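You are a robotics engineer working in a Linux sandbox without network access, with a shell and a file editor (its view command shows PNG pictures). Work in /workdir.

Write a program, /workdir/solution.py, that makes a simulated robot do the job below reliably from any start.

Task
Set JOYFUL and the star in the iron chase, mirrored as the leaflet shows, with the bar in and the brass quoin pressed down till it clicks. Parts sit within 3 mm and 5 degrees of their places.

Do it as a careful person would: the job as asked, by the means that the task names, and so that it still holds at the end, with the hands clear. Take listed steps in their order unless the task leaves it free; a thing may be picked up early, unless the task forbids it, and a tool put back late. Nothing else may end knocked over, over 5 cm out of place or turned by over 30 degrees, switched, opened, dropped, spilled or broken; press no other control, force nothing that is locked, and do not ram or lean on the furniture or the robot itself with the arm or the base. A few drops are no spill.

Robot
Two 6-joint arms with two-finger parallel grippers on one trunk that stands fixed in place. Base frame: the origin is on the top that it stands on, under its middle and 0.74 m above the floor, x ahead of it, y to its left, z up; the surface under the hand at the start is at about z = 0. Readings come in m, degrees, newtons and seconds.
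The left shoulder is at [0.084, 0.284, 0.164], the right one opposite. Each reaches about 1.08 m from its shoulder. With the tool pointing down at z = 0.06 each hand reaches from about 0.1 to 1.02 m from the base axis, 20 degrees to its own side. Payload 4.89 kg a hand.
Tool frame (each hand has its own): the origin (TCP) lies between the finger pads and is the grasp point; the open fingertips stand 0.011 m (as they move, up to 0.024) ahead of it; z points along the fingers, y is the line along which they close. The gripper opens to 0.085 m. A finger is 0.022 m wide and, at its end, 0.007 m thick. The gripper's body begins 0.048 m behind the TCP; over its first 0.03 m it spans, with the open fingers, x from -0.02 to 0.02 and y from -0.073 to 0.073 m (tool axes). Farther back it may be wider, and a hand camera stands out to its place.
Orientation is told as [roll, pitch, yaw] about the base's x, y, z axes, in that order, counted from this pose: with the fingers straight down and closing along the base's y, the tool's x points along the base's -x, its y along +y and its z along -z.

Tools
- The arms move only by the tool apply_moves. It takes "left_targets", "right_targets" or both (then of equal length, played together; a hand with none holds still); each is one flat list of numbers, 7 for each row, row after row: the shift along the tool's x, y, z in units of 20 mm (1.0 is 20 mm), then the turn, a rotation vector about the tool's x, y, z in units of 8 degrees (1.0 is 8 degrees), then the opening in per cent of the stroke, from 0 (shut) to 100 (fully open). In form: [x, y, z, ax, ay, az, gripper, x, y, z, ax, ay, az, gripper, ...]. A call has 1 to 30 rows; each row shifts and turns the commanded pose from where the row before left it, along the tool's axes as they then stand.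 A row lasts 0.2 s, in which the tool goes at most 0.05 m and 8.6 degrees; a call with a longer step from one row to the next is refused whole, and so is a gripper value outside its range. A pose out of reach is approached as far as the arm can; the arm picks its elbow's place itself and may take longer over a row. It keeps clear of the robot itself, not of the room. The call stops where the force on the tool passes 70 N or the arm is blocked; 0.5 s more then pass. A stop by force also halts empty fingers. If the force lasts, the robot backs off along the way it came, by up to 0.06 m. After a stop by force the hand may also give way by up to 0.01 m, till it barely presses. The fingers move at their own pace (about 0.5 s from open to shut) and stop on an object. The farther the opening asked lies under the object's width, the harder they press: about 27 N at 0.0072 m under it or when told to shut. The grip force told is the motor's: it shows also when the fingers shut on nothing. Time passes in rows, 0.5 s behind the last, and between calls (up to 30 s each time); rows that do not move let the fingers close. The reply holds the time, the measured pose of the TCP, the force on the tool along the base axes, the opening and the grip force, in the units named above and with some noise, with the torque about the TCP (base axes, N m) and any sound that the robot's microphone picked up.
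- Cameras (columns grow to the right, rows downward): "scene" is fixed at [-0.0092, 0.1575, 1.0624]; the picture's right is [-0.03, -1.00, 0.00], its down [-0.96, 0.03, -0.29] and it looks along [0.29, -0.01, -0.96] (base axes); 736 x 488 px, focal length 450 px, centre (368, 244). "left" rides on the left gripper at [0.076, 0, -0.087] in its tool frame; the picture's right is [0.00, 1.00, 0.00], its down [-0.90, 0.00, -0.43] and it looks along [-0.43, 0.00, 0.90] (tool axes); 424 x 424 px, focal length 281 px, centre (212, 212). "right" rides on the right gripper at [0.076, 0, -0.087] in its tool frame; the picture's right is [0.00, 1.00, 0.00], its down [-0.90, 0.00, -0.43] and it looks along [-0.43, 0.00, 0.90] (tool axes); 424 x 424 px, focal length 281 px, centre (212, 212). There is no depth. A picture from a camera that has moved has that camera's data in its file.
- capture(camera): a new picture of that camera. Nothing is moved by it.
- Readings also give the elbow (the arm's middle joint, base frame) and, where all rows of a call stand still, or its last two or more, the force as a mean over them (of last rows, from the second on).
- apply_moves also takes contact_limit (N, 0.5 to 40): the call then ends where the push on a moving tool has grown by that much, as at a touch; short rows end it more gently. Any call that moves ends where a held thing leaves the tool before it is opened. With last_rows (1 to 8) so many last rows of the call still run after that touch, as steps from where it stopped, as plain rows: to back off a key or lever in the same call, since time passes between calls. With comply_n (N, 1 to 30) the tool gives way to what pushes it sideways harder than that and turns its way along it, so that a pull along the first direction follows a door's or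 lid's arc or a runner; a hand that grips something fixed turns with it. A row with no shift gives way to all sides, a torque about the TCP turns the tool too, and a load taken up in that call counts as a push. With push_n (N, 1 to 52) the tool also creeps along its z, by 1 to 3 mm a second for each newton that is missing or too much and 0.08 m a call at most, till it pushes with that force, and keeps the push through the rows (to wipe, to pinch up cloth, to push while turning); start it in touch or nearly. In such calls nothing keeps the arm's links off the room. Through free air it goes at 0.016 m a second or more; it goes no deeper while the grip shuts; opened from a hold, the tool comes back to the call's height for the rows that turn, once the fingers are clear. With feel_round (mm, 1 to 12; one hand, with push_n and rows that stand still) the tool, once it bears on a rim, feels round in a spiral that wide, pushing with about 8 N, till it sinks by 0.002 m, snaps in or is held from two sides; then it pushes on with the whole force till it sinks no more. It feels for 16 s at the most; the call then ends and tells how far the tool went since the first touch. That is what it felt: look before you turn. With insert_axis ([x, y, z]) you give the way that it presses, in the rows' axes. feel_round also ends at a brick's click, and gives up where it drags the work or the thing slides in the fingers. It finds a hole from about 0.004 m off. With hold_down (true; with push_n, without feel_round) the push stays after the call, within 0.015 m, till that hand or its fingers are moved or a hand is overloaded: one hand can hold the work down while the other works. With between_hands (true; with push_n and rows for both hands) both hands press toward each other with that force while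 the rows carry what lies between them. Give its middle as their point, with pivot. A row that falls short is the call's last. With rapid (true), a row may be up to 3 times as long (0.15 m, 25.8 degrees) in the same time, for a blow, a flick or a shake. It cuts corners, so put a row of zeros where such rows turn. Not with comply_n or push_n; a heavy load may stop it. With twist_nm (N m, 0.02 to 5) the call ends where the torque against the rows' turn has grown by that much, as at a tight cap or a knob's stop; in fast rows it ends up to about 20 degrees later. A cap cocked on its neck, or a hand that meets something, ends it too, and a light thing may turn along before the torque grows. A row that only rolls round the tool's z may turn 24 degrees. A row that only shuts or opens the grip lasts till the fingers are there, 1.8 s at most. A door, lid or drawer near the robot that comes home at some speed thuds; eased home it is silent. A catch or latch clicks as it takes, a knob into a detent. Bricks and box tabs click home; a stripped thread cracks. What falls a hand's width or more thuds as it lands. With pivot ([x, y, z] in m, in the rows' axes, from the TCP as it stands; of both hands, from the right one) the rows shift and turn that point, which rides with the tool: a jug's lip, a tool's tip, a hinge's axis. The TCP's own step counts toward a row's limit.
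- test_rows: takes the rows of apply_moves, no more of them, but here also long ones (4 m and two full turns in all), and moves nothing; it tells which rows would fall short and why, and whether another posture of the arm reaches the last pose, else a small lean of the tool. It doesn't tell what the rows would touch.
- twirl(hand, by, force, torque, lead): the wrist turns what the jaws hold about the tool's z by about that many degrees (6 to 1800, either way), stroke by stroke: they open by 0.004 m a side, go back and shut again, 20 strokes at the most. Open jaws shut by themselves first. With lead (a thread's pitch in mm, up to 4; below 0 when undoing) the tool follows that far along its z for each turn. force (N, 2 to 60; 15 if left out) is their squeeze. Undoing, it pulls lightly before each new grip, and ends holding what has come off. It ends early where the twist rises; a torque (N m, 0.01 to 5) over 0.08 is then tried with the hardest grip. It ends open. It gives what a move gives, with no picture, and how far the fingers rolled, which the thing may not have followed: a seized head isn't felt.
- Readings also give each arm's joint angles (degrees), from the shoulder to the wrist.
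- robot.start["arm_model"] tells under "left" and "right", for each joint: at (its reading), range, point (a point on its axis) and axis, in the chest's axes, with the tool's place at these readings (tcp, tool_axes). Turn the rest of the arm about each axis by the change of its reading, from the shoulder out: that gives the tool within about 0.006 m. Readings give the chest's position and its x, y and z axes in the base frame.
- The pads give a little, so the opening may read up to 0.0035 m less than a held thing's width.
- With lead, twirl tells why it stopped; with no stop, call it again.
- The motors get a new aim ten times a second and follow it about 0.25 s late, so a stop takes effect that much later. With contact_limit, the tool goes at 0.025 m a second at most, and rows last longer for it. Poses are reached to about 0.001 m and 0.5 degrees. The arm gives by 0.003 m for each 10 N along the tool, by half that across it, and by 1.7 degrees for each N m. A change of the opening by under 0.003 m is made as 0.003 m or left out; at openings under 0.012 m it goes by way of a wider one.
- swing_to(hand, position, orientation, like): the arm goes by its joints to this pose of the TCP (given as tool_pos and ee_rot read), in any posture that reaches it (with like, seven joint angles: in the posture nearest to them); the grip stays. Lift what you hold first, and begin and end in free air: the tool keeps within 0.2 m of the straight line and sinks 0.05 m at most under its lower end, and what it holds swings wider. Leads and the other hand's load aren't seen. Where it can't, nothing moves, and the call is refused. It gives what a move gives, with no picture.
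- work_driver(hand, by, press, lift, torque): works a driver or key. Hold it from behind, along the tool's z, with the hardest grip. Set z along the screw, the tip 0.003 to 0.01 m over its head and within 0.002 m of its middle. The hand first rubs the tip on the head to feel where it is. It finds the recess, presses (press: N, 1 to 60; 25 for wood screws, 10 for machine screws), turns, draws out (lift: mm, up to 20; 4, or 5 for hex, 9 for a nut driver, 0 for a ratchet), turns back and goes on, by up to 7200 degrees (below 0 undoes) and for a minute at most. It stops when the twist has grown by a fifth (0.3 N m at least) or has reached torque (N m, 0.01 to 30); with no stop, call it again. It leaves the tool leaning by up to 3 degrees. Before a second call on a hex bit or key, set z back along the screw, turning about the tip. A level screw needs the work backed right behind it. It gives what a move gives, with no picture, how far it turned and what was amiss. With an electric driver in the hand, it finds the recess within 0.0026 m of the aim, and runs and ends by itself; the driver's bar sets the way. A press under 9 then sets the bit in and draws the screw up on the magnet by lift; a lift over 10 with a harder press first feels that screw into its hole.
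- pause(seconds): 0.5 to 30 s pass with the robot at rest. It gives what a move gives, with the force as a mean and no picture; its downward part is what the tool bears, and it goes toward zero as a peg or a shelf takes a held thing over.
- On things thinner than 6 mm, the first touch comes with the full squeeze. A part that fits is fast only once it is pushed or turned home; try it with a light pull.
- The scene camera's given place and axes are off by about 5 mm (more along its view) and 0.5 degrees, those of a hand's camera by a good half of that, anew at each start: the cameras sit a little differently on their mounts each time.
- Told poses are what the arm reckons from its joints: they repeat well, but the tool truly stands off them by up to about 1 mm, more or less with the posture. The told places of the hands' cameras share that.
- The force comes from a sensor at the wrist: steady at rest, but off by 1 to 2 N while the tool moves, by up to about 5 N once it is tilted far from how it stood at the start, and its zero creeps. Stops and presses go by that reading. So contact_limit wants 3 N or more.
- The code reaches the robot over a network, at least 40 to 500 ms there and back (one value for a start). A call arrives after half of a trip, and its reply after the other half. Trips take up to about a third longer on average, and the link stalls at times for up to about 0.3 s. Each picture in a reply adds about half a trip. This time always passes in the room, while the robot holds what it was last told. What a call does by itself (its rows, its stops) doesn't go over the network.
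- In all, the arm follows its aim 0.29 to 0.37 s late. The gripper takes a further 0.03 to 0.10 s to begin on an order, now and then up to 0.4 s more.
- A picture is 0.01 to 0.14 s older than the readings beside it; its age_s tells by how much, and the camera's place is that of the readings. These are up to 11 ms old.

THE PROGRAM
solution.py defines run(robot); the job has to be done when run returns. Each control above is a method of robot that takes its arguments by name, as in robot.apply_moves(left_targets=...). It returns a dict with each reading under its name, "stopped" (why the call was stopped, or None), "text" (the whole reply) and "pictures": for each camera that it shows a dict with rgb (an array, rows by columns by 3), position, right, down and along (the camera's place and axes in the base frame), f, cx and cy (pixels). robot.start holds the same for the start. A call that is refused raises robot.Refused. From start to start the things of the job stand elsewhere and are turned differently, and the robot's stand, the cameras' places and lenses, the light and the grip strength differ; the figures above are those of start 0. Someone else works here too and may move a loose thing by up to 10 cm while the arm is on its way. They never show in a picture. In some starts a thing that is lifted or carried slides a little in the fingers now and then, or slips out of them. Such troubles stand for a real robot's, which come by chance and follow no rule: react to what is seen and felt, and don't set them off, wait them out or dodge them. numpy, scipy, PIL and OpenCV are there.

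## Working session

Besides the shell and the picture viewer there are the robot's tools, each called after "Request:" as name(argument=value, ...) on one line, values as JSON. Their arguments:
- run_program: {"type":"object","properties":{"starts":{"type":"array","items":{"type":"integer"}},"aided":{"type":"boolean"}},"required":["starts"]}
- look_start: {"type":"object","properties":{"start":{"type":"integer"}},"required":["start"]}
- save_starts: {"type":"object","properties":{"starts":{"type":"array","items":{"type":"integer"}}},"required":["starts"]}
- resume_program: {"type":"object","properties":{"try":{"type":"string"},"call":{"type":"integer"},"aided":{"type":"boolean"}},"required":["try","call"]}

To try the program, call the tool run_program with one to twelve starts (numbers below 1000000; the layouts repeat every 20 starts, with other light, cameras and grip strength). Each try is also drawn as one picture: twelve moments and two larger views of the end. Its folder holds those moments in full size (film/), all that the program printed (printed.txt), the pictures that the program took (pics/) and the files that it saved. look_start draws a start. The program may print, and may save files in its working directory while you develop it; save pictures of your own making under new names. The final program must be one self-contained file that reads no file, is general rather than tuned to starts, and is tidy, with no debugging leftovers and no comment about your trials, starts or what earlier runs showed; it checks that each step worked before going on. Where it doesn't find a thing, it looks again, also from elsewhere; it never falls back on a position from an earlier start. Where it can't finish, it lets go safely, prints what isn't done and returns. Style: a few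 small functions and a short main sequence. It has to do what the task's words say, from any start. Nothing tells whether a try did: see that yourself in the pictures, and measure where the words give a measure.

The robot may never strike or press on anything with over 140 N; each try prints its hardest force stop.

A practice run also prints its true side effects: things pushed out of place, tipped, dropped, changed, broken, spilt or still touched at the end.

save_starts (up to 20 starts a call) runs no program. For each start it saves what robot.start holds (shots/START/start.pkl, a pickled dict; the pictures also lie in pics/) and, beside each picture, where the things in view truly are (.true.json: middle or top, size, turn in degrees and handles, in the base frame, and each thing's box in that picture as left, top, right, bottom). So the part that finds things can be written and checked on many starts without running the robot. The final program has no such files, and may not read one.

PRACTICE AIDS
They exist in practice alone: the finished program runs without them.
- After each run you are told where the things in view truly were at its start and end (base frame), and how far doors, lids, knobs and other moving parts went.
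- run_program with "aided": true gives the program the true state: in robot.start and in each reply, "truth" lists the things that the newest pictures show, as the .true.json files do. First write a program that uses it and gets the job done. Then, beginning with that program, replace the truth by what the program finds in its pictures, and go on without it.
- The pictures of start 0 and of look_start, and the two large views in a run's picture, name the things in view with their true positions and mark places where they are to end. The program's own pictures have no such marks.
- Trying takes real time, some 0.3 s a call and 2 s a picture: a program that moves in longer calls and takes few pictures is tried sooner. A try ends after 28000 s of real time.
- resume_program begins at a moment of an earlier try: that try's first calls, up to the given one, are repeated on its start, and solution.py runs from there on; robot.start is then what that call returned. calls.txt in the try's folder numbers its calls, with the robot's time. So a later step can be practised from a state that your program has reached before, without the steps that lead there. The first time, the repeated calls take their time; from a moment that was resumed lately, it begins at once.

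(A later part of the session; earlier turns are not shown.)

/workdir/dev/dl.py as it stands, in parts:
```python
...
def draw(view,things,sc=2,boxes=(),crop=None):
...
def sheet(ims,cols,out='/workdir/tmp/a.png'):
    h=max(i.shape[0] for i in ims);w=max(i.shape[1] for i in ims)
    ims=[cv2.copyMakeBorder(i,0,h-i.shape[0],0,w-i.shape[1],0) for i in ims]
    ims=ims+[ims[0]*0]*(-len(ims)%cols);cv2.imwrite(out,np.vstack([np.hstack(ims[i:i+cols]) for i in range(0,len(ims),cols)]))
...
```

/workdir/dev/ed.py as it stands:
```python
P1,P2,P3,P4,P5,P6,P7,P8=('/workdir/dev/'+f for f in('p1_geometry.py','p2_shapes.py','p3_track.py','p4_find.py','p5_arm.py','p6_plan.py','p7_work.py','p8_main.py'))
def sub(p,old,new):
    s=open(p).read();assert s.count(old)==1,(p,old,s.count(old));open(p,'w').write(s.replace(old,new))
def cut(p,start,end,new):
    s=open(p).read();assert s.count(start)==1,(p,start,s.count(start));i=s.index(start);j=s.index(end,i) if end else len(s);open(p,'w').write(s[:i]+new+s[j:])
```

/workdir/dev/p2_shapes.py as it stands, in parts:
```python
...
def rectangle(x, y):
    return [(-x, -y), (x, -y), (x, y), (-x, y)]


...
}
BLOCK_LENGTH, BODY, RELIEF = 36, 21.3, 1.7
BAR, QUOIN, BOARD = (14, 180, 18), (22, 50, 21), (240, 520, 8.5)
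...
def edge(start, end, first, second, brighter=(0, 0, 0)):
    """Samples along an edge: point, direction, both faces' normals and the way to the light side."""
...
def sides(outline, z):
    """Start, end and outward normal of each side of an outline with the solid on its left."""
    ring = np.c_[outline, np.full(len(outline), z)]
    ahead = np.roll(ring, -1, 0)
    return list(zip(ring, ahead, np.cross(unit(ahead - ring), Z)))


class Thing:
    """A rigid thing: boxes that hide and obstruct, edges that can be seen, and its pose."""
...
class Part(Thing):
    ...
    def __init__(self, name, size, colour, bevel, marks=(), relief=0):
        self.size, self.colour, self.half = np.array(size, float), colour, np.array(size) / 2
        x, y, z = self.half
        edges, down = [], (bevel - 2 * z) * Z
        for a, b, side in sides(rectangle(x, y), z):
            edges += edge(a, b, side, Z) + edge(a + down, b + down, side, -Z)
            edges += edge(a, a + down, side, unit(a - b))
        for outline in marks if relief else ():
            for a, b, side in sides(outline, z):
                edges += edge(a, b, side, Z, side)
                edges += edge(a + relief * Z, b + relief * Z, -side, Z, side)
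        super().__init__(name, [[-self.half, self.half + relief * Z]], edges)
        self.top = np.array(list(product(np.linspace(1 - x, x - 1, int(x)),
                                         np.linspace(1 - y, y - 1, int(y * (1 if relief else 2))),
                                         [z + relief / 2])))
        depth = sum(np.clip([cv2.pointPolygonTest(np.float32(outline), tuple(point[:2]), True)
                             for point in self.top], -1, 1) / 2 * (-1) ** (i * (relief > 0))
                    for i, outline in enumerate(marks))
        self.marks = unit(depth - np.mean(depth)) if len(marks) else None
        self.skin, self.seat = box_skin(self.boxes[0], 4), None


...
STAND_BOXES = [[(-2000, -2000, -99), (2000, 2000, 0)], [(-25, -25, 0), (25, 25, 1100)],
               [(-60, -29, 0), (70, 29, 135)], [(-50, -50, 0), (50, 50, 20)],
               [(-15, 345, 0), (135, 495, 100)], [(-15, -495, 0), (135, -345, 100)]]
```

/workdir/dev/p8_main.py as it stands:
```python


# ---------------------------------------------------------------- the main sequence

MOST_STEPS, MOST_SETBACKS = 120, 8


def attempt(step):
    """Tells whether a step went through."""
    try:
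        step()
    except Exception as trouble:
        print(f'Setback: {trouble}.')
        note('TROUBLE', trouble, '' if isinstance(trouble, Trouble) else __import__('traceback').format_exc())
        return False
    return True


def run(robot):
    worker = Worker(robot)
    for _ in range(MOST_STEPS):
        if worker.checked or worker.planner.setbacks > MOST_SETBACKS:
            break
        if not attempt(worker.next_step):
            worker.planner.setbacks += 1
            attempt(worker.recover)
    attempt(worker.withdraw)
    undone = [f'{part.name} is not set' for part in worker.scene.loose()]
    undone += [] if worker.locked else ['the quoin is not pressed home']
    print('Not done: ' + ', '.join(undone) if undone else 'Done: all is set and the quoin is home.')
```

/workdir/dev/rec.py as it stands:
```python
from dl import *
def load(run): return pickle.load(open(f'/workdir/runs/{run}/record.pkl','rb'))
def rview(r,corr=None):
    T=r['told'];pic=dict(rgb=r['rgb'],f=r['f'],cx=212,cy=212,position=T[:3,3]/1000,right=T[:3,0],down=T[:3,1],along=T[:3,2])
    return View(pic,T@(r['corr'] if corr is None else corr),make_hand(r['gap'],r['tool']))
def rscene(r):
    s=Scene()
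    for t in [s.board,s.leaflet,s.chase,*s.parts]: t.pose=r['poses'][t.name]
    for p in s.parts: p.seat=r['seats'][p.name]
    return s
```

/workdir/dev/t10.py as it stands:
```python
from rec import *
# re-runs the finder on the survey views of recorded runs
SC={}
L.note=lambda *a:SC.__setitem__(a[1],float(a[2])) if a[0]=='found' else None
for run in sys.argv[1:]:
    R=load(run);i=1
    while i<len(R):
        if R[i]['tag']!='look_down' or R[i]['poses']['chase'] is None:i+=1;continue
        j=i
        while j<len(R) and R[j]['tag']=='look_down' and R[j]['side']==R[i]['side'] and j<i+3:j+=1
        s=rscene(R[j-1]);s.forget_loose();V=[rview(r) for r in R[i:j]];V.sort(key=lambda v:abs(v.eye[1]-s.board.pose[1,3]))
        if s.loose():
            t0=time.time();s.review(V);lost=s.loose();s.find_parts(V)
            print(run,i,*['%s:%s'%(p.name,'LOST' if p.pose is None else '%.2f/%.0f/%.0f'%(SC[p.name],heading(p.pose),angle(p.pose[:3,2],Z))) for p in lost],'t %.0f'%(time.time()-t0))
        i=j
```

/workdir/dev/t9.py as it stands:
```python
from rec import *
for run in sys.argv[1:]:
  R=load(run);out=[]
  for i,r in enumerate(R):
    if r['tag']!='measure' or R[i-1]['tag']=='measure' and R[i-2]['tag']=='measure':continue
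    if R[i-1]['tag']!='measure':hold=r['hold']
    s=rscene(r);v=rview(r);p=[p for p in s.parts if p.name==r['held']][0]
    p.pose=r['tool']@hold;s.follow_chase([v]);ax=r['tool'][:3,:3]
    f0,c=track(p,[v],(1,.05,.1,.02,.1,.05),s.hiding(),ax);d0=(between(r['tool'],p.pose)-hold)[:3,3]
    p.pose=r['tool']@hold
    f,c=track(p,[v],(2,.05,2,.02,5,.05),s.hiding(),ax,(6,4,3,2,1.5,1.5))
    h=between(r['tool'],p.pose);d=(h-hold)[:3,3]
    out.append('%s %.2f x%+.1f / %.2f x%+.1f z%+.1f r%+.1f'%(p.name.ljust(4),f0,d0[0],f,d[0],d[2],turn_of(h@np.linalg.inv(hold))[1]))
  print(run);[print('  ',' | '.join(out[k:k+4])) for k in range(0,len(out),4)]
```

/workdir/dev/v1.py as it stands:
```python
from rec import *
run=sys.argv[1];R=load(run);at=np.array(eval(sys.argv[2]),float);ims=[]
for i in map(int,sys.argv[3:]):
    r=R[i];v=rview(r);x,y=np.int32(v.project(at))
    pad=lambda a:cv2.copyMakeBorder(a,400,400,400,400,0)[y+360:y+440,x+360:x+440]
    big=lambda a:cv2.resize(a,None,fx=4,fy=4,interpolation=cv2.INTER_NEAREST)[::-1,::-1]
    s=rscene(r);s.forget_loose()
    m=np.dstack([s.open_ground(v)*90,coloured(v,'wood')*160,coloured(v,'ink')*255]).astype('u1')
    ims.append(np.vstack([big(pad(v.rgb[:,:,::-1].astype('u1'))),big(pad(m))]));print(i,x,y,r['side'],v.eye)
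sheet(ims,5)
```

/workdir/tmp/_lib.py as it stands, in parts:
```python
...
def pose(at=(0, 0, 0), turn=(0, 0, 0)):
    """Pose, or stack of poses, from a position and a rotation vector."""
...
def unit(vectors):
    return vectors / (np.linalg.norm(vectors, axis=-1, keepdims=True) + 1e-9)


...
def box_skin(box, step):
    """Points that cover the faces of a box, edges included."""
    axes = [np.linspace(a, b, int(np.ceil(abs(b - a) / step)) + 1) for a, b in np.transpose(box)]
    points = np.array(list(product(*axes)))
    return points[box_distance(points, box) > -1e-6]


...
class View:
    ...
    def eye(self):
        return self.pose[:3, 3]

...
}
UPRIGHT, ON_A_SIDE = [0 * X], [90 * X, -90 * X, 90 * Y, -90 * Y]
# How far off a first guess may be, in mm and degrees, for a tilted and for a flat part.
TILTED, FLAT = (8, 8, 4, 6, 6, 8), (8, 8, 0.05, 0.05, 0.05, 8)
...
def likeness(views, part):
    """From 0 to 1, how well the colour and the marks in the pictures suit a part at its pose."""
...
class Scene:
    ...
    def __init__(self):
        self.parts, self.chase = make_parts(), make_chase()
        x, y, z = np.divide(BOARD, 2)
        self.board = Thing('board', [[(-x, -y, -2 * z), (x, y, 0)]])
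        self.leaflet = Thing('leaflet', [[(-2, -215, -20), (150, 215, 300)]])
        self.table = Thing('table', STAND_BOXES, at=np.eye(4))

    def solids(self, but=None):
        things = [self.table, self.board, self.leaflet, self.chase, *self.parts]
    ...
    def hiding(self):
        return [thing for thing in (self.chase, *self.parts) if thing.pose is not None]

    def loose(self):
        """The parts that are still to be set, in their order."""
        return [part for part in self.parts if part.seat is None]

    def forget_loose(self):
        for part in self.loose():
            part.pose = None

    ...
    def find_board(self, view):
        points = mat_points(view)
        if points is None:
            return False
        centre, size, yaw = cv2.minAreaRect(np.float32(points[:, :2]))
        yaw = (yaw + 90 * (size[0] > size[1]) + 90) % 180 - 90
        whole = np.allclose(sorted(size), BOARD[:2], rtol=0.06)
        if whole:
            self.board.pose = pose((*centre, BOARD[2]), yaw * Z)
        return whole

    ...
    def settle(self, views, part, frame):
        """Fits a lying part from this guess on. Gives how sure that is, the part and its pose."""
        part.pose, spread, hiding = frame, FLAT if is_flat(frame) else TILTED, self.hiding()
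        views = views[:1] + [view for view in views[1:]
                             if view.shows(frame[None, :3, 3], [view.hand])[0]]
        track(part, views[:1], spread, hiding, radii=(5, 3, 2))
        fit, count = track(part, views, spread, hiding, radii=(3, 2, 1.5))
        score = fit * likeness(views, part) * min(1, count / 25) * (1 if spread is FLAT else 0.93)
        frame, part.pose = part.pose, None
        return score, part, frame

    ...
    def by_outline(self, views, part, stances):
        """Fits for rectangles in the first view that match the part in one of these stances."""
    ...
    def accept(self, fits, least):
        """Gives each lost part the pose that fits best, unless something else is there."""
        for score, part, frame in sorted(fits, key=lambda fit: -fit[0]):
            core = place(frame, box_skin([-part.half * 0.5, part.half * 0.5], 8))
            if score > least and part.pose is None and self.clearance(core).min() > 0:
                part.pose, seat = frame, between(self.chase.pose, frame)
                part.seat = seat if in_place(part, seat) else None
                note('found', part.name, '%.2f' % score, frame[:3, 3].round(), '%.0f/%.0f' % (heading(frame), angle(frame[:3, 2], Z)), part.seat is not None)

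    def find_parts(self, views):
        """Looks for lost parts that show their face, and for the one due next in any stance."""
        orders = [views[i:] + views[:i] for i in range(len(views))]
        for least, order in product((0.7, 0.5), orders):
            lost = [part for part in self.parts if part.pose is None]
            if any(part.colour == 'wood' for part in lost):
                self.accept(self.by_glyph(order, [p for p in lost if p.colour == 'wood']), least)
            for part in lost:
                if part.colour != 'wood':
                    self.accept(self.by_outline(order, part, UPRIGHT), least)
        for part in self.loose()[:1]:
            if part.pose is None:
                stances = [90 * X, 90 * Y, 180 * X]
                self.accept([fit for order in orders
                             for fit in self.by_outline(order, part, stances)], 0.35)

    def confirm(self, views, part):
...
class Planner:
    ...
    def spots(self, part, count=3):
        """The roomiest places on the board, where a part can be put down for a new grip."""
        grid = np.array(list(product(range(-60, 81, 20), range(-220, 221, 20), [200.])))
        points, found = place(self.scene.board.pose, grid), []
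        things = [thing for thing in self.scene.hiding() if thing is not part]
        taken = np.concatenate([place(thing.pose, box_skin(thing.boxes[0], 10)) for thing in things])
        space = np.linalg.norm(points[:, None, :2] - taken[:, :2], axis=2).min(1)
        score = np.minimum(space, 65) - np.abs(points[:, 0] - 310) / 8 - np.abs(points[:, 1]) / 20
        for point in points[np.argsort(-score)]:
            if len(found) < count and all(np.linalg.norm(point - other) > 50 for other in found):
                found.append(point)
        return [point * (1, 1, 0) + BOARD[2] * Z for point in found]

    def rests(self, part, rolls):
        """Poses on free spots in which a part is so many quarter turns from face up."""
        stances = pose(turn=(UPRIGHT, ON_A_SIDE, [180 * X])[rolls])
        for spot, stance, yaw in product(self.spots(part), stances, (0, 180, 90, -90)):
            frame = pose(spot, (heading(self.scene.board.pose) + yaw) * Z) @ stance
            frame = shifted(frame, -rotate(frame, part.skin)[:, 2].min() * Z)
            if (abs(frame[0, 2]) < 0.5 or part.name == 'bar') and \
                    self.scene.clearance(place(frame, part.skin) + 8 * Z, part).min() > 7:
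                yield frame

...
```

View /workdir/tmp/a.png

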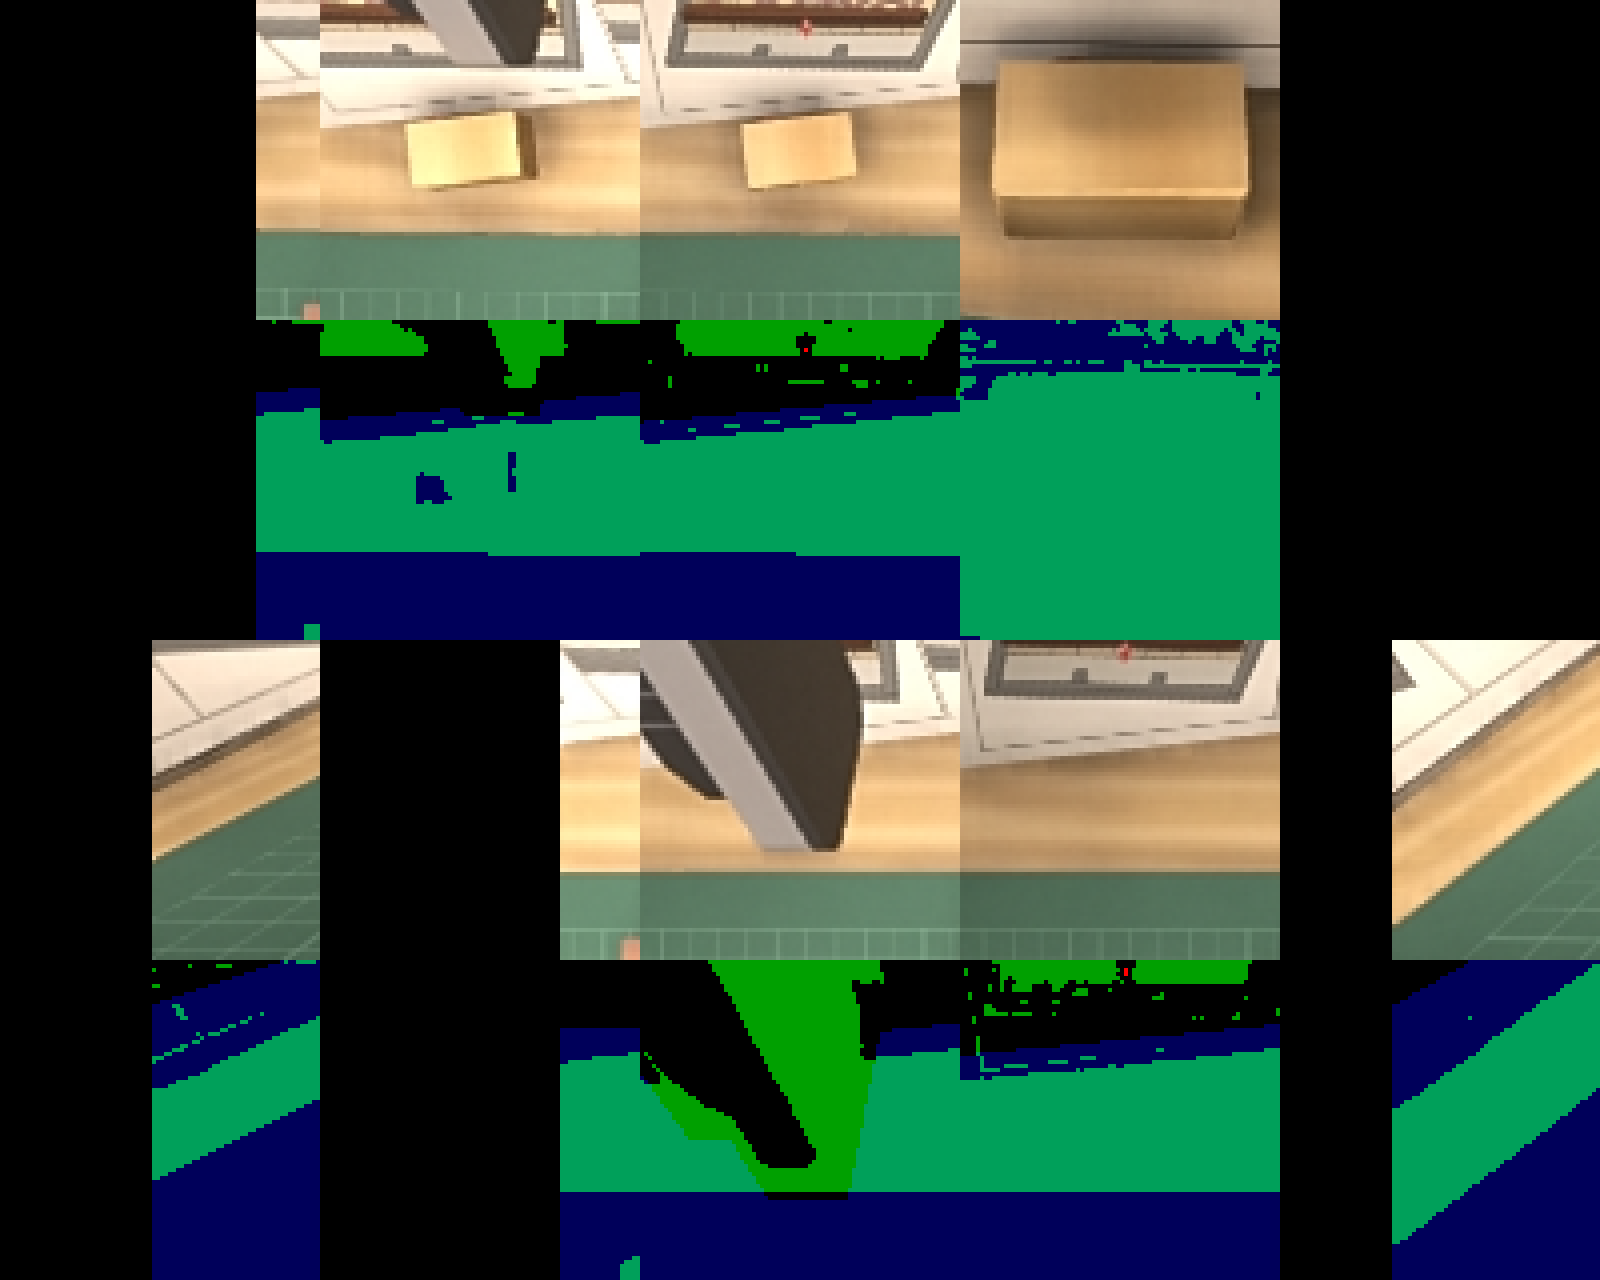

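```bash
cd /workdir/dev; export OMP_NUM_THREADS=1; cat > t11.py <<'E'
from rec import *
L.note=lambda *a:print(*a) if a[0]=='found' else None
run=sys.argv[1];R=load(run);idx=list(map(int,sys.argv[2:]))
s=rscene(R[idx[0]]);s.forget_loose();V=[rview(R[i]) for i in idx]
acc=s.accept
def spy(fits,least):
    fits=list(fits)
    for sc,p,f in sorted(fits,key=lambda t:-t[0])[:4]:
        if p is s.loose()[0]:print('   cand',p.name,'%.2f'%sc,f[:3,3],'x',f[:3,0],'z',f[:3,2])
    acc(fits,least)
s.accept=spy
s.find_parts(V)
sheet([draw(v,s.hiding()) for v in V],2)
E
python t11.py 016_start10 16 15 17 14; python t11.py 016_start11 25 24 26 | grep -E "F"
```

```text
found L 0.90 [ 421. -379.   19.] -30/0 False
found O 0.86 [ 225. -423.   19.] -84/0 False
found F 0.86 [ 327. -325.   19.] -80/0 False
found star 0.73 [303.  16.  19.] -46/0 False
found Y 0.71 [208.   3.  18.] 23/2 False
found bar 0.88 [ 405. -174.   18.] -180/0 False
found quoin 0.73 [350. -92.  19.] -2/0 False
found U 0.62 [338.  77.  19.] -87/0 False
   cand J 0.33 [281.63  38.48  32.2 ] x [1.   0.03 0.01] z [ 0.01  0.12 -0.99]
   cand J 0.33 [281.63  38.48  32.2 ] x [-1.   -0.03 -0.01] z [ 0.01  0.12 -0.99]
   cand J 0.33 [282.29  38.56  32.74] x [ 1.   -0.01  0.08] z [ 0.08  0.13 -0.99]
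   cand J 0.33 [282.29  38.56  32.74] x [-1.    0.01 -0.08] z [ 0.08  0.13 -0.99]
found L 0.94 [ 325. -246.   19.] -93/0 False
found star 0.94 [358.  51.  19.] 25/0 False
found U 0.85 [236. 154.  19.] 68/0 False
found bar 0.78 [446.  15.   9.] -2/0 False
found quoin 0.92 [350. -76.  19.] 0/0 False
   cand F 0.55 [ 456.12 -282.18   12.35] x [-0.03  1.   -0.  ] z [-0. -0. -1.]
   cand F 0.55 [ 456.12 -282.18   12.35] x [ 0.03 -1.    0.  ] z [-0. -0. -1.]
   cand F 0.55 [ 456.12 -282.18   12.35] x [-0.03  1.   -0.  ] z [ 0. -0. -1.]
   cand F 0.55 [ 456.12 -282.18   12.35] x [ 0.03 -1.    0.  ] z [ 0. -0. -1.]
found F 0.55 [ 456. -282.   12.] 92/180 False
```

```bash
cd /workdir/dev; export OMP_NUM_THREADS=1; python t11.py 016_start10 16 17 14 18 >/dev/null; cp ../tmp/a.png ../tmp/b.png; python v1.py 016_start11 "(457,-280,12)" 24 25 26 27 28 >/dev/null; python - <<'E'
import cv2,numpy as np
a=cv2.imread('/workdir/tmp/b.png');b=cv2.imread('/workdir/tmp/a.png')[:320]
a=cv2.resize(a,(1400,1400),interpolation=cv2.INTER_AREA);b=cv2.resize(b,(1400,280))
cv2.imwrite('/workdir/tmp/a.png',np.vstack([a,b]))
E
```

```text
Traceback (most recent call last):
  File "/workdir/dev/v1.py", line 9, in <module>
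    ims.append(np.vstack([big(pad(v.rgb[:,:,::-1].astype('u1'))),big(pad(m))]));print(i,x,y,r['side'],v.eye)
                          ~~~^^^^^^^^^^^^^^^^^^^^^^^^^^^^^^^^^^^
  File "/workdir/dev/v1.py", line 6, in <lambda>
    big=lambda a:cv2.resize(a,None,fx=4,fy=4,interpolation=cv2.INTER_NEAREST)[::-1,::-1]
                 ~~~~~~~~~~^^^^^^^^^^^^^^^^^^^^^^^^^^^^^^^^^^^^^^^^^^^^^^^^^^
cv2.error: OpenCV(4.12.0) /io/opencv/modules/imgproc/src/resize.cpp:4208: error: (-215:Assertion failed) !ssize.empty() in function 'resize'
```

View /workdir/tmp/a.png

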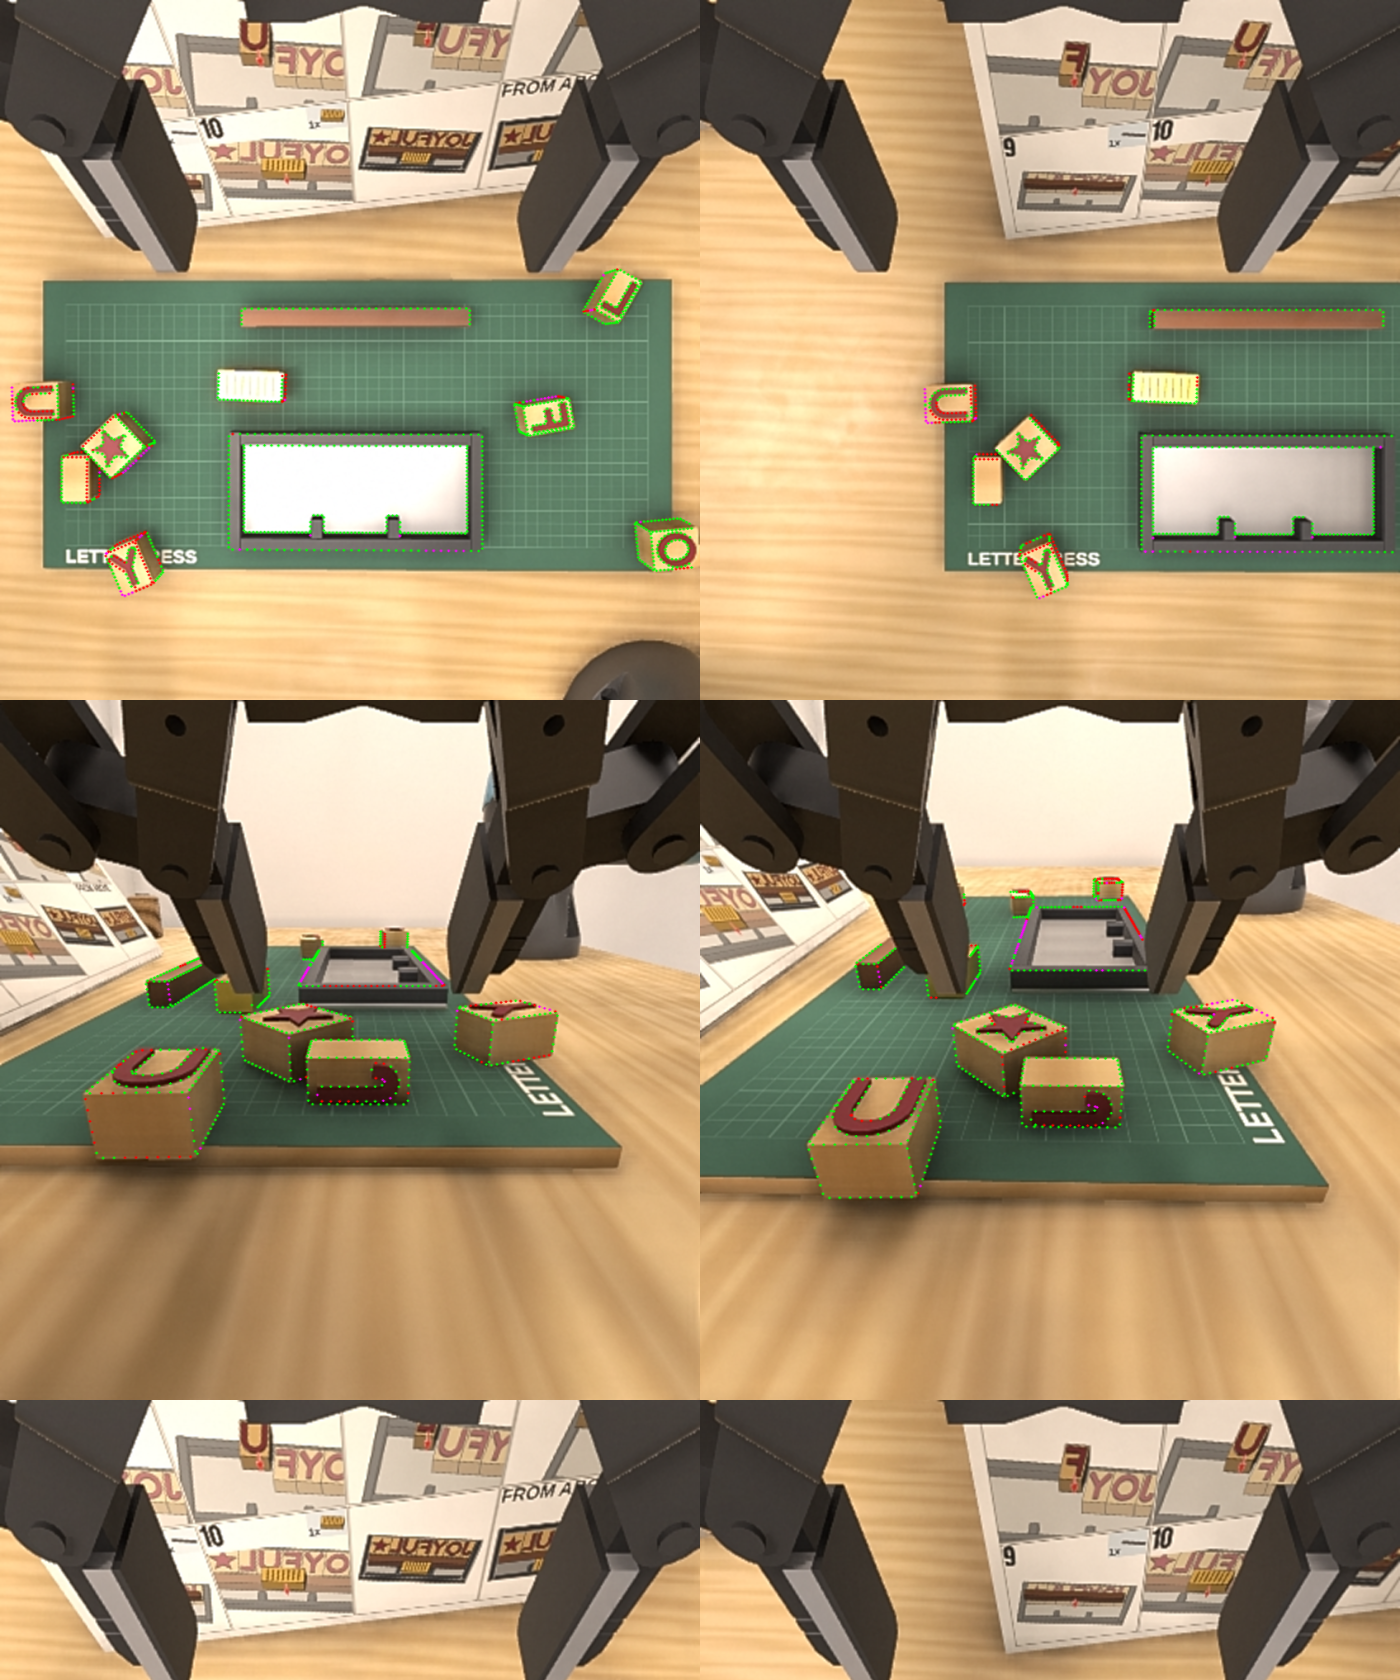

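```bash
cd /workdir/dev; export OMP_NUM_THREADS=1; python - <<'E'
from ed import *
sub(P4,'''                stances = [90 * X, 90 * Y, 180 * X]
                self.accept([fit for order in orders
                             for fit in self.by_outline(order, part, stances)], 0.35)
''','''                self.accept([fit for order in orders
                             for fit in self.by_outline(order, part, ON_A_SIDE + FACE_DOWN)], 0.35)
''')
sub(P4,"UPRIGHT, ON_A_SIDE = [0 * X], [90 * X, -90 * X, 90 * Y, -90 * Y]","UPRIGHT, ON_A_SIDE, FACE_DOWN = [0 * X], [90 * X, -90 * X, 90 * Y, -90 * Y], [180 * X]")
sub(P6,"(UPRIGHT, ON_A_SIDE, [180 * X])","(UPRIGHT, ON_A_SIDE, FACE_DOWN)")
E
sed -i 's/\[:4\]:/[:14]:/' t11.py; python t11.py 016_start10 16 15 17 14 | grep J | head -5; python t11.py 016_start11 25 24 26 | grep -E "F"; python v1.py 016_start11 "(457,-280,12)" 24 25 26 27
```

```text
   cand J 0.65 [276.18  47.52  17.45] x [ 1. -0. -0.] z [ 0.  1. -0.]
   cand J 0.65 [276.18  47.52  17.45] x [ 1. -0. -0.] z [ 0.  1. -0.]
   cand J 0.65 [276.18  47.52  17.46] x [ 1. -0.  0.] z [ 0.  1. -0.]
   cand J 0.33 [281.63  38.48  32.2 ] x [1.   0.03 0.01] z [ 0.01  0.12 -0.99]
   cand J 0.33 [281.63  38.48  32.2 ] x [-1.   -0.03 -0.01] z [ 0.01  0.12 -0.99]
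found L 0.94 [ 325. -246.   19.] -93/0 False
found star 0.94 [358.  51.  19.] 25/0 False
found U 0.85 [236. 154.  19.] 68/0 False
found bar 0.78 [446.  15.   9.] -2/0 False
found quoin 0.92 [350. -76.  19.] 0/0 False
   cand F 0.55 [ 456.12 -282.18   12.35] x [-0.03  1.   -0.  ] z [-0. -0. -1.]
   cand F 0.55 [ 456.12 -282.18   12.35] x [ 0.03 -1.    0.  ] z [-0. -0. -1.]
   cand F 0.55 [ 456.12 -282.18   12.35] x [-0.03  1.   -0.  ] z [ 0. -0. -1.]
   cand F 0.55 [ 456.12 -282.18   12.35] x [ 0.03 -1.    0.  ] z [ 0. -0. -1.]
   cand F 0.50 [350.18 -92.99  27.85] x [0.03 0.92 0.39] z [-0.09  0.39 -0.92]
   cand F 0.50 [350.18 -92.99  27.85] x [-0.03 -0.92 -0.39] z [-0.09  0.39 -0.92]
   cand F 0.48 [350.06 -93.31  25.4 ] x [0.01 0.91 0.42] z [-0.05  0.42 -0.91]
   cand F 0.48 [350.06 -93.31  25.4 ] x [-0.01 -0.91 -0.42] z [-0.05  0.42 -0.91]
   cand F 0.44 [351.22 -92.6   31.62] x [-0.04  0.86  0.51] z [-1.   -0.07  0.04]
   cand F 0.44 [351.22 -92.6   31.62] x [ 0.04 -0.86 -0.51] z [-1.   -0.07  0.04]
   cand F 0.42 [ 456.51 -281.86   11.5 ] x [ 0.02 -1.    0.  ] z [-1.   -0.02 -0.  ]
   cand F 0.42 [ 456.51 -281.86   11.5 ] x [-0.02  1.   -0.  ] z [-1.   -0.02 -0.  ]
   cand F 0.42 [ 455.51 -281.89   11.5 ] x [-0.02  1.   -0.  ] z [1.   0.02 0.  ]
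   cand F 0.42 [ 455.51 -281.89   11.5 ] x [ 0.02 -1.    0.  ] z [1.   0.02 0.  ]
found F 0.55 [ 456. -282.   12.] 92/180 False
24 188 272 right [ 374.81 -246.08  396.59]
25 63 271 right [374.71 -75.58 396.29]
26 -60 271 right [374.61  94.42 395.69]
27 214 219 right [ 377.74 -283.87  170.18]
```

View /workdir/tmp/a.png

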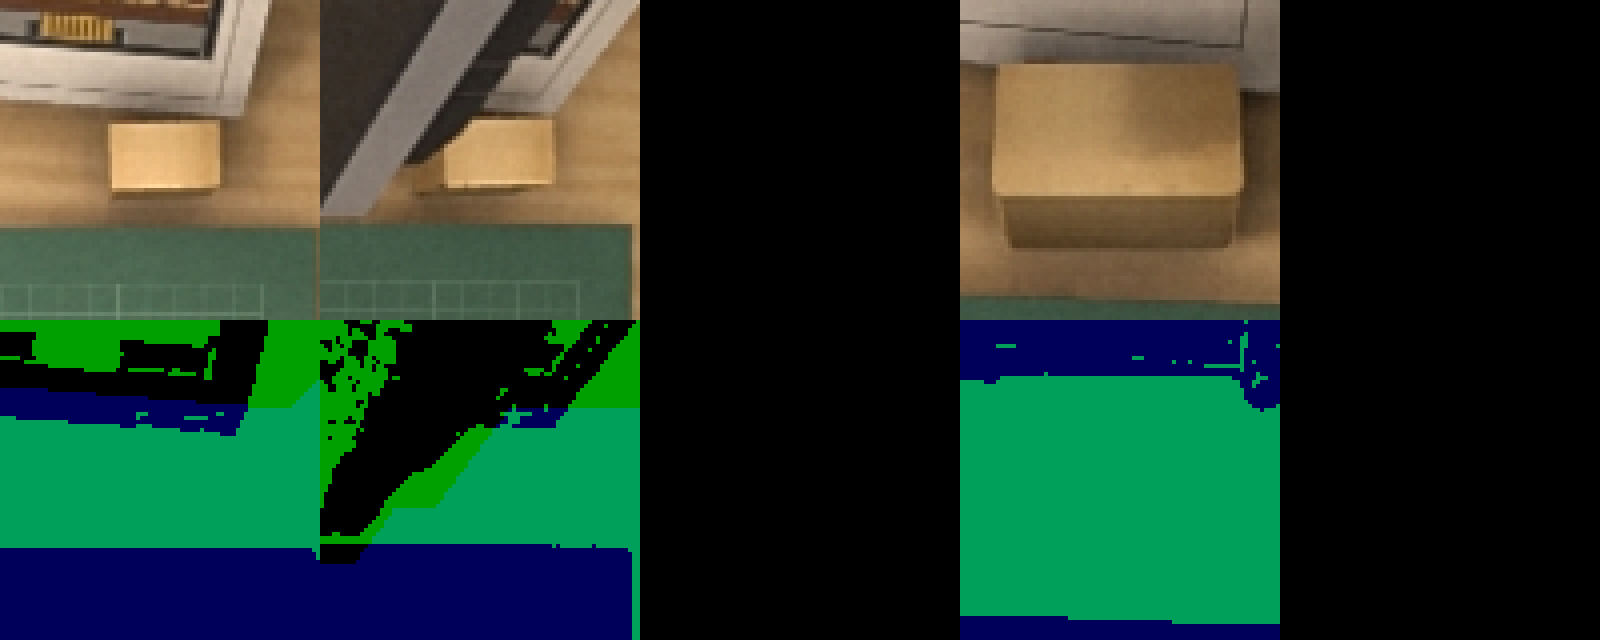

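```bash
cd /workdir/dev; export OMP_NUM_THREADS=1; python - <<'E'
from ed import *
sub(P2,'''        edges, down = [], (bevel - 2 * z) * Z
        for a, b, side in sides(rectangle(x, y), z):
            edges += edge(a, b, side, Z) + edge(a + down, b + down, side, -Z)
            edges += edge(a, a + down, side, unit(a - b))''','''        edges, down = [], (bevel - 2 * z) * Z
        for a, b, side in sides(rectangle(x, y), z):
            edges += edge(a, b, side, Z) + edge(a, a + down, side, unit(a - b))
            edges += edge(a + down, b + down, side, unit(side - Z))
        for a, b, side in sides(rectangle(x - bevel, y - bevel), -z):
            edges += edge(a, b, unit(side - Z), -Z)''')
sub(P2,"36, 21.3, 1.7","36, 21.5, 1.5")
sub(P4,'''        score = fit * likeness(views, part) * min(1, count / 25) * (1 if spread is FLAT else 0.93)
''','''        odds = (1 if spread is FLAT else 0.93) * (1 if frame[2, 2] > -0.7 else 0.85)
        score = fit * likeness(views, part) * min(1, count / 25) * odds
''')
sub(P4,"box_skin([-part.half * 0.5, part.half * 0.5], 8)","box_skin([4 - part.half, part.half - 4], 8)")
sub(P4,'''        self.table = Thing('table', STAND_BOXES, at=np.eye(4))
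''','''        self.table = Thing('table', STAND_BOXES, at=np.eye(4))
        self.bare_mat = None
''')
sub(P4,'''            self.board.pose = pose((*centre, BOARD[2]), yaw * Z)
''','''            self.board.pose, self.bare_mat = pose((*centre, BOARD[2]), yaw * Z), points
''')
sub(P6,'''        score = np.minimum(space, 65) - np.abs(points[:, 0] - 310) / 8 - np.abs(points[:, 1]) / 20
''','''        bare = np.array([np.sum(np.linalg.norm((self.scene.bare_mat - point)[:, :2], axis=1) < 30)
                         for point in points])
        score = (np.minimum(space, 65) + 80 * bare / bare.max()
                 - np.abs(points[:, 0] - 310) / 8 - np.abs(points[:, 1]) / 20)
''')
E
python t11.py 016_start10 16 15 17 14 | grep J | head -5; python t11.py 016_start11 25 24 26 | grep -E "F"; python t10.py 019_start9 019_start7 019_start8 016_start10 016_start11 016_start6 | grep -v -E "^[^ ]+ [0-9]+ (quoin|bar|star)"; python t9.py 019_start5 019_start7 019_start8 019_start9; grep -n "board" sim.py
```

```text
   cand J 0.65 [276.19  47.48  17.45] x [ 1.  0. -0.] z [-0.  1. -0.]
   cand J 0.65 [276.19  47.48  17.45] x [ 1. -0. -0.] z [ 0.  1. -0.]
   cand J 0.65 [276.19  47.48  17.45] x [1. 0. 0.] z [-0.  1. -0.]
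   cand J 0.31 [284.42  40.09  17.48] x [ 0.  1. -0.] z [-1.  0.  0.]
   cand J 0.27 [284.42  40.09  17.48] x [-0. -1.  0.] z [-1.  0.  0.]
found L 0.95 [ 325. -246.   19.] -93/0 False
found star 0.94 [358.  51.  19.] 25/0 False
found U 0.85 [236. 154.  19.] 68/0 False
found bar 0.78 [446.  15.   9.] -2/0 False
found quoin 0.92 [350. -76.  19.] 0/0 False
   cand F 0.61 [ 455.41 -281.91   11.5 ] x [-0.03  1.    0.  ] z [1.   0.03 0.  ]
   cand F 0.61 [ 455.41 -281.91   11.5 ] x [ 0.03 -1.   -0.  ] z [1.   0.03 0.  ]
   cand F 0.61 [ 455.41 -281.91   11.5 ] x [-0.03  1.   -0.  ] z [1.   0.03 0.  ]
   cand F 0.61 [ 455.41 -281.91   11.5 ] x [ 0.03 -1.    0.  ] z [1.   0.03 0.  ]
   cand F 0.60 [ 455.72 -281.84   11.5 ] x [ 0.03 -1.    0.  ] z [-1.   -0.03 -0.  ]
   cand F 0.60 [ 455.72 -281.84   11.5 ] x [-0.03  1.   -0.  ] z [-1.   -0.03 -0.  ]
   cand F 0.60 [ 455.72 -281.85   11.5 ] x [ 0.03 -1.    0.  ] z [-1.   -0.03 -0.  ]
   cand F 0.60 [ 455.72 -281.85   11.5 ] x [-0.03  1.   -0.  ] z [-1.   -0.03 -0.  ]
   cand F 0.51 [350.21 -81.69  34.23] x [0.06 0.59 0.8 ] z [ 1.   -0.01 -0.07]
   cand F 0.51 [350.21 -81.69  34.23] x [-0.06 -0.59 -0.8 ] z [ 1.   -0.01 -0.07]
   cand F 0.51 [351.3  -81.43  37.53] x [-0.04  0.74 -0.68] z [-0.02 -0.68 -0.74]
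   cand F 0.51 [351.3  -81.43  37.53] x [ 0.04 -0.74  0.68] z [-0.02 -0.68 -0.74]
   cand F 0.50 [350.13 -79.29  28.01] x [-0.04  0.67 -0.74] z [-0.04 -0.74 -0.67]
   cand F 0.50 [350.13 -79.29  28.01] x [ 0.04 -0.67  0.74] z [-0.04 -0.74 -0.67]
found F 0.61 [ 455. -282.   12.] 92/90 False
019_start9 9 J:0.85/126/0 O:0.85/165/0 Y:0.87/-174/0 F:0.81/65/0 U:0.72/-75/0 L:0.68/57/20 star:0.77/-165/0 bar:0.97/0/0 quoin:0.72/46/0 t 3
019_start7 9 J:0.88/-39/0 O:0.77/135/16 Y:0.80/16/0 F:0.87/176/0 U:0.77/136/0 L:0.95/-77/0 star:0.85/-44/0 bar:0.93/-0/0 quoin:0.73/163/0 t 2
019_start8 9 J:0.89/-20/0 O:0.87/51/0 Y:0.86/-30/0 F:0.83/-114/0 U:0.77/7/23 L:0.75/-24/0 star:0.85/-135/0 bar:0.91/0/0 quoin:0.80/9/0 t 2
016_start10 9 J:0.68/-83/90 O:0.86/96/0 Y:0.83/23/0 F:0.90/-80/0 U:0.74/-88/0 L:0.89/-29/0 star:0.82/-46/0 bar:0.93/0/0 quoin:0.55/-1/0 t 12
016_start10 15 J:0.60/180/90 O:0.90/96/0 Y:0.80/23/0 F:0.86/-80/0 U:0.71/-88/0 L:0.90/-30/0 star:0.79/-47/0 bar:0.92/-180/0 quoin:0.73/-2/0 t 10
016_start10 19 J:0.59/-0/90 O:0.89/-84/0 Y:0.89/23/0 F:0.95/-80/0 U:0.76/-88/0 L:0.92/-30/0 star:0.88/-47/0 bar:0.73/-0/0 quoin:0.71/-2/0 t 11
016_start11 9 J:0.88/73/0 O:0.81/105/0 Y:0.86/170/0 F:LOST U:0.84/68/0 L:0.81/-93/0 star:0.85/25/0 bar:0.61/179/0 quoin:0.64/-0/0 t 6
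016_start11 24 F:0.61/92/90 U:0.85/68/0 L:0.95/-93/0 star:0.94/25/0 bar:0.78/-2/0 quoin:0.92/0/0 t 11
016_start6 9 J:0.76/-108/0 O:0.77/-104/0 Y:0.80/55/1 F:0.78/176/21 U:0.75/-42/1 L:0.75/-65/0 star:0.67/-3/0 bar:0.88/180/0 quoin:0.59/-0/0 t 5
016_start6 17 O:0.89/-109/0 Y:0.74/56/0 F:0.76/175/21 U:0.75/-42/1 L:0.79/-65/0 star:0.78/-3/0 bar:0.92/-0/0 quoin:0.88/0/0 t 2
016_start6 25 Y:0.86/51/0 F:0.78/176/21 U:0.74/-43/1 L:0.93/-65/0 star:0.74/-3/0 bar:0.86/-0/0 quoin:0.74/-0/0 t 2
016_start6 33 F:0.78/176/21 U:0.75/-42/2 L:0.78/-65/0 star:0.65/-3/0 bar:0.90/180/0 quoin:0.63/-0/0 t 4
019_start5
   J    0.71 x-0.0 / 0.76 x+0.5 z-0.9 r-0.3 | J    0.71 x-0.0 / 0.73 x+0.3 z-0.5 r-0.1 | O    0.52 x+0.3 / 0.70 x+1.3 z-1.9 r-0.1 | O    0.56 x+0.3 / 0.74 x+1.4 z-2.0 r-0.2
   Y    0.75 x-0.5 / 0.84 x-0.1 z-0.9 r-0.3 | Y    0.72 x-0.6 / 0.82 x+0.1 z-1.1 r-0.2 | F    0.79 x+0.2 / 0.83 x+0.6 z-0.7 r+0.1 | F    0.73 x+0.2 / 0.79 x+0.8 z-0.9 r+0.4
   U    0.59 x-0.1 / 0.67 x+0.5 z-1.0 r+0.1 | U    0.63 x-0.1 / 0.69 x+0.4 z-0.9 r+0.1 | L    0.74 x-0.3 / 0.78 x+0.3 z-0.9 r-0.1 | L    0.55 x-0.2 / 0.61 x+0.5 z-1.2 r-0.4
   star 0.73 x-0.2 / 0.83 x+0.4 z-1.0 r+0.1 | star 0.71 x-0.3 / 0.85 x+0.6 z-1.1 r+0.1 | bar  0.86 x-0.1 / 0.88 x-0.3 z-0.7 r+0.7 | bar  0.89 x-0.1 / 0.76 x-0.4 z-1.1 r+0.5
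   quoin 0.78 x-0.2 / 0.91 x+0.4 z-1.1 r-0.2 | quoin 0.81 x-0.2 / 0.91 x+0.3 z-0.9 r-0.2
019_start7
   J    0.82 x-0.0 / 0.84 x+0.4 z-0.7 r-0.1 | J    0.75 x-0.1 / 0.78 x+0.4 z-0.7 r-0.1 | O    0.75 x+0.0 / 0.75 x+0.2 z-0.3 r-0.2 | O    0.71 x+0.0 / 0.70 x+0.2 z-0.2 r-0.1
   Y    0.70 x+0.0 / 0.76 x+0.8 z-1.3 r-0.3 | Y    0.72 x+0.0 / 0.78 x+0.5 z-0.8 r-0.3 | F    0.73 x-0.1 / 0.76 x+0.2 z-0.6 r+0.3 | F    0.72 x-0.2 / 0.78 x+0.4 z-0.7 r+0.4
   U    0.68 x+0.3 / 0.70 x+0.4 z-0.4 r-0.6 | U    0.68 x+0.2 / 0.68 x+0.2 z+0.0 r-0.5 | L    0.78 x-0.3 / 0.79 x-0.1 z-0.4 r-0.4 | L    0.67 x-0.3 / 0.69 x+0.0 z-0.5 r-0.4
   star 0.78 x-0.1 / 0.85 x+0.4 z-0.8 r-0.1 | star 0.77 x-0.1 / 0.84 x+0.4 z-0.9 r-0.0 | bar  0.93 x+0.0 / 0.96 x-0.0 z-0.2 r+0.9 | bar  0.90 x+0.0 / 0.94 x-0.1 z-0.8 r+0.8
   quoin 0.90 x-0.4 / 0.94 x+0.0 z-0.8 r-0.2 | quoin 0.80 x-0.5 / 0.64 x+5.5 z-7.2 r+4.5
019_start8
   J    0.76 x-0.2 / 0.83 x+0.6 z-1.3 r-0.4 | J    0.79 x-0.2 / 0.86 x+0.5 z-1.1 r-0.3 | O    0.60 x+0.1 / 0.74 x+1.0 z-1.7 r-0.2 | O    0.60 x+0.1 / 0.75 x+0.9 z-1.5 r-0.3
   Y    0.77 x-0.3 / 0.82 x+0.2 z-0.7 r-0.0 | Y    0.71 x-0.3 / 0.77 x+0.5 z-1.0 r+0.4 | F    0.80 x-0.2 / 0.86 x+0.4 z-0.9 r+0.1 | F    0.78 x-0.3 / 0.86 x+0.6 z-1.1 r+0.3
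   U    0.61 x-0.0 / 0.61 x-0.1 z+0.2 r+0.2 | U    0.61 x-0.1 / 0.61 x-0.3 z+0.3 r+0.0 | L    0.82 x-0.0 / 0.88 x+0.4 z-0.9 r-0.4 | L    0.72 x-0.0 / 0.80 x+0.5 z-1.0 r-0.3
   star 0.78 x+0.2 / 0.90 x+0.7 z-0.9 r-0.2 | star 0.79 x+0.1 / 0.94 x+0.8 z-1.0 r-0.3 | bar  0.84 x+0.2 / 0.87 x+0.0 z-0.6 r+0.5 | bar  0.89 x+0.2 / 0.97 x-0.0 z-0.9 r+0.6
   quoin 0.85 x-0.1 / 0.97 x+0.5 z-1.0 r+0.1 | quoin 0.89 x-0.1 / 0.98 x+0.4 z-0.9 r+0.2
019_start9
   J    0.75 x+0.3 / 0.79 x+0.7 z-0.9 r-0.0 | J    0.75 x+0.3 / 0.79 x+0.7 z-0.8 r-0.1 | O    0.67 x+0.1 / 0.74 x+0.5 z-0.8 r-0.8 | O    0.64 x+0.2 / 0.73 x+0.5 z-0.8 r-0.8
   Y    0.66 x+0.3 / 0.73 x+0.9 z-1.1 r-0.2 | Y    0.62 x+0.3 / 0.68 x+0.8 z-0.9 r-0.2 | F    0.68 x-0.3 / 0.69 x+0.0 z-0.6 r-0.2 | F    0.65 x-0.3 / 0.69 x+0.2 z-0.9 r-0.4
   U    0.67 x-0.3 / 0.68 x-0.1 z-0.3 r-0.1 | U    0.64 x-0.3 / 0.65 x-0.0 z-0.4 r-0.1 | L    0.72 x-0.1 / 0.76 x+0.0 z-0.3 r-1.0 | L    0.66 x-0.2 / 0.70 x+0.1 z-0.6 r-2.5
   star 0.84 x+0.1 / 0.91 x+0.5 z-0.9 r-0.2 | star 0.80 x+0.0 / 0.89 x+0.3 z-0.6 r-0.4 | bar  0.90 x-0.0 / 0.96 x-0.2 z-1.0 r+0.3 | bar  0.90 x-0.0 / 0.98 x-0.2 z-1.2 r+0.3
   quoin 0.71 x+0.0 / 0.88 x+0.9 z-1.3 r+0.3 | quoin 0.74 x-0.0 / 0.74 x+5.2 z-9.1 r-2.1
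8:    T=truth(n);S=Scene();b=np.array(T['board']['centre'][:2])*1e3 if 'board' in T else np.array(BRD[n%20],float)
9:    S.board.pose=pose((*b,8));S.chase.pose=pose((b[0]-50,b[1],13))
```

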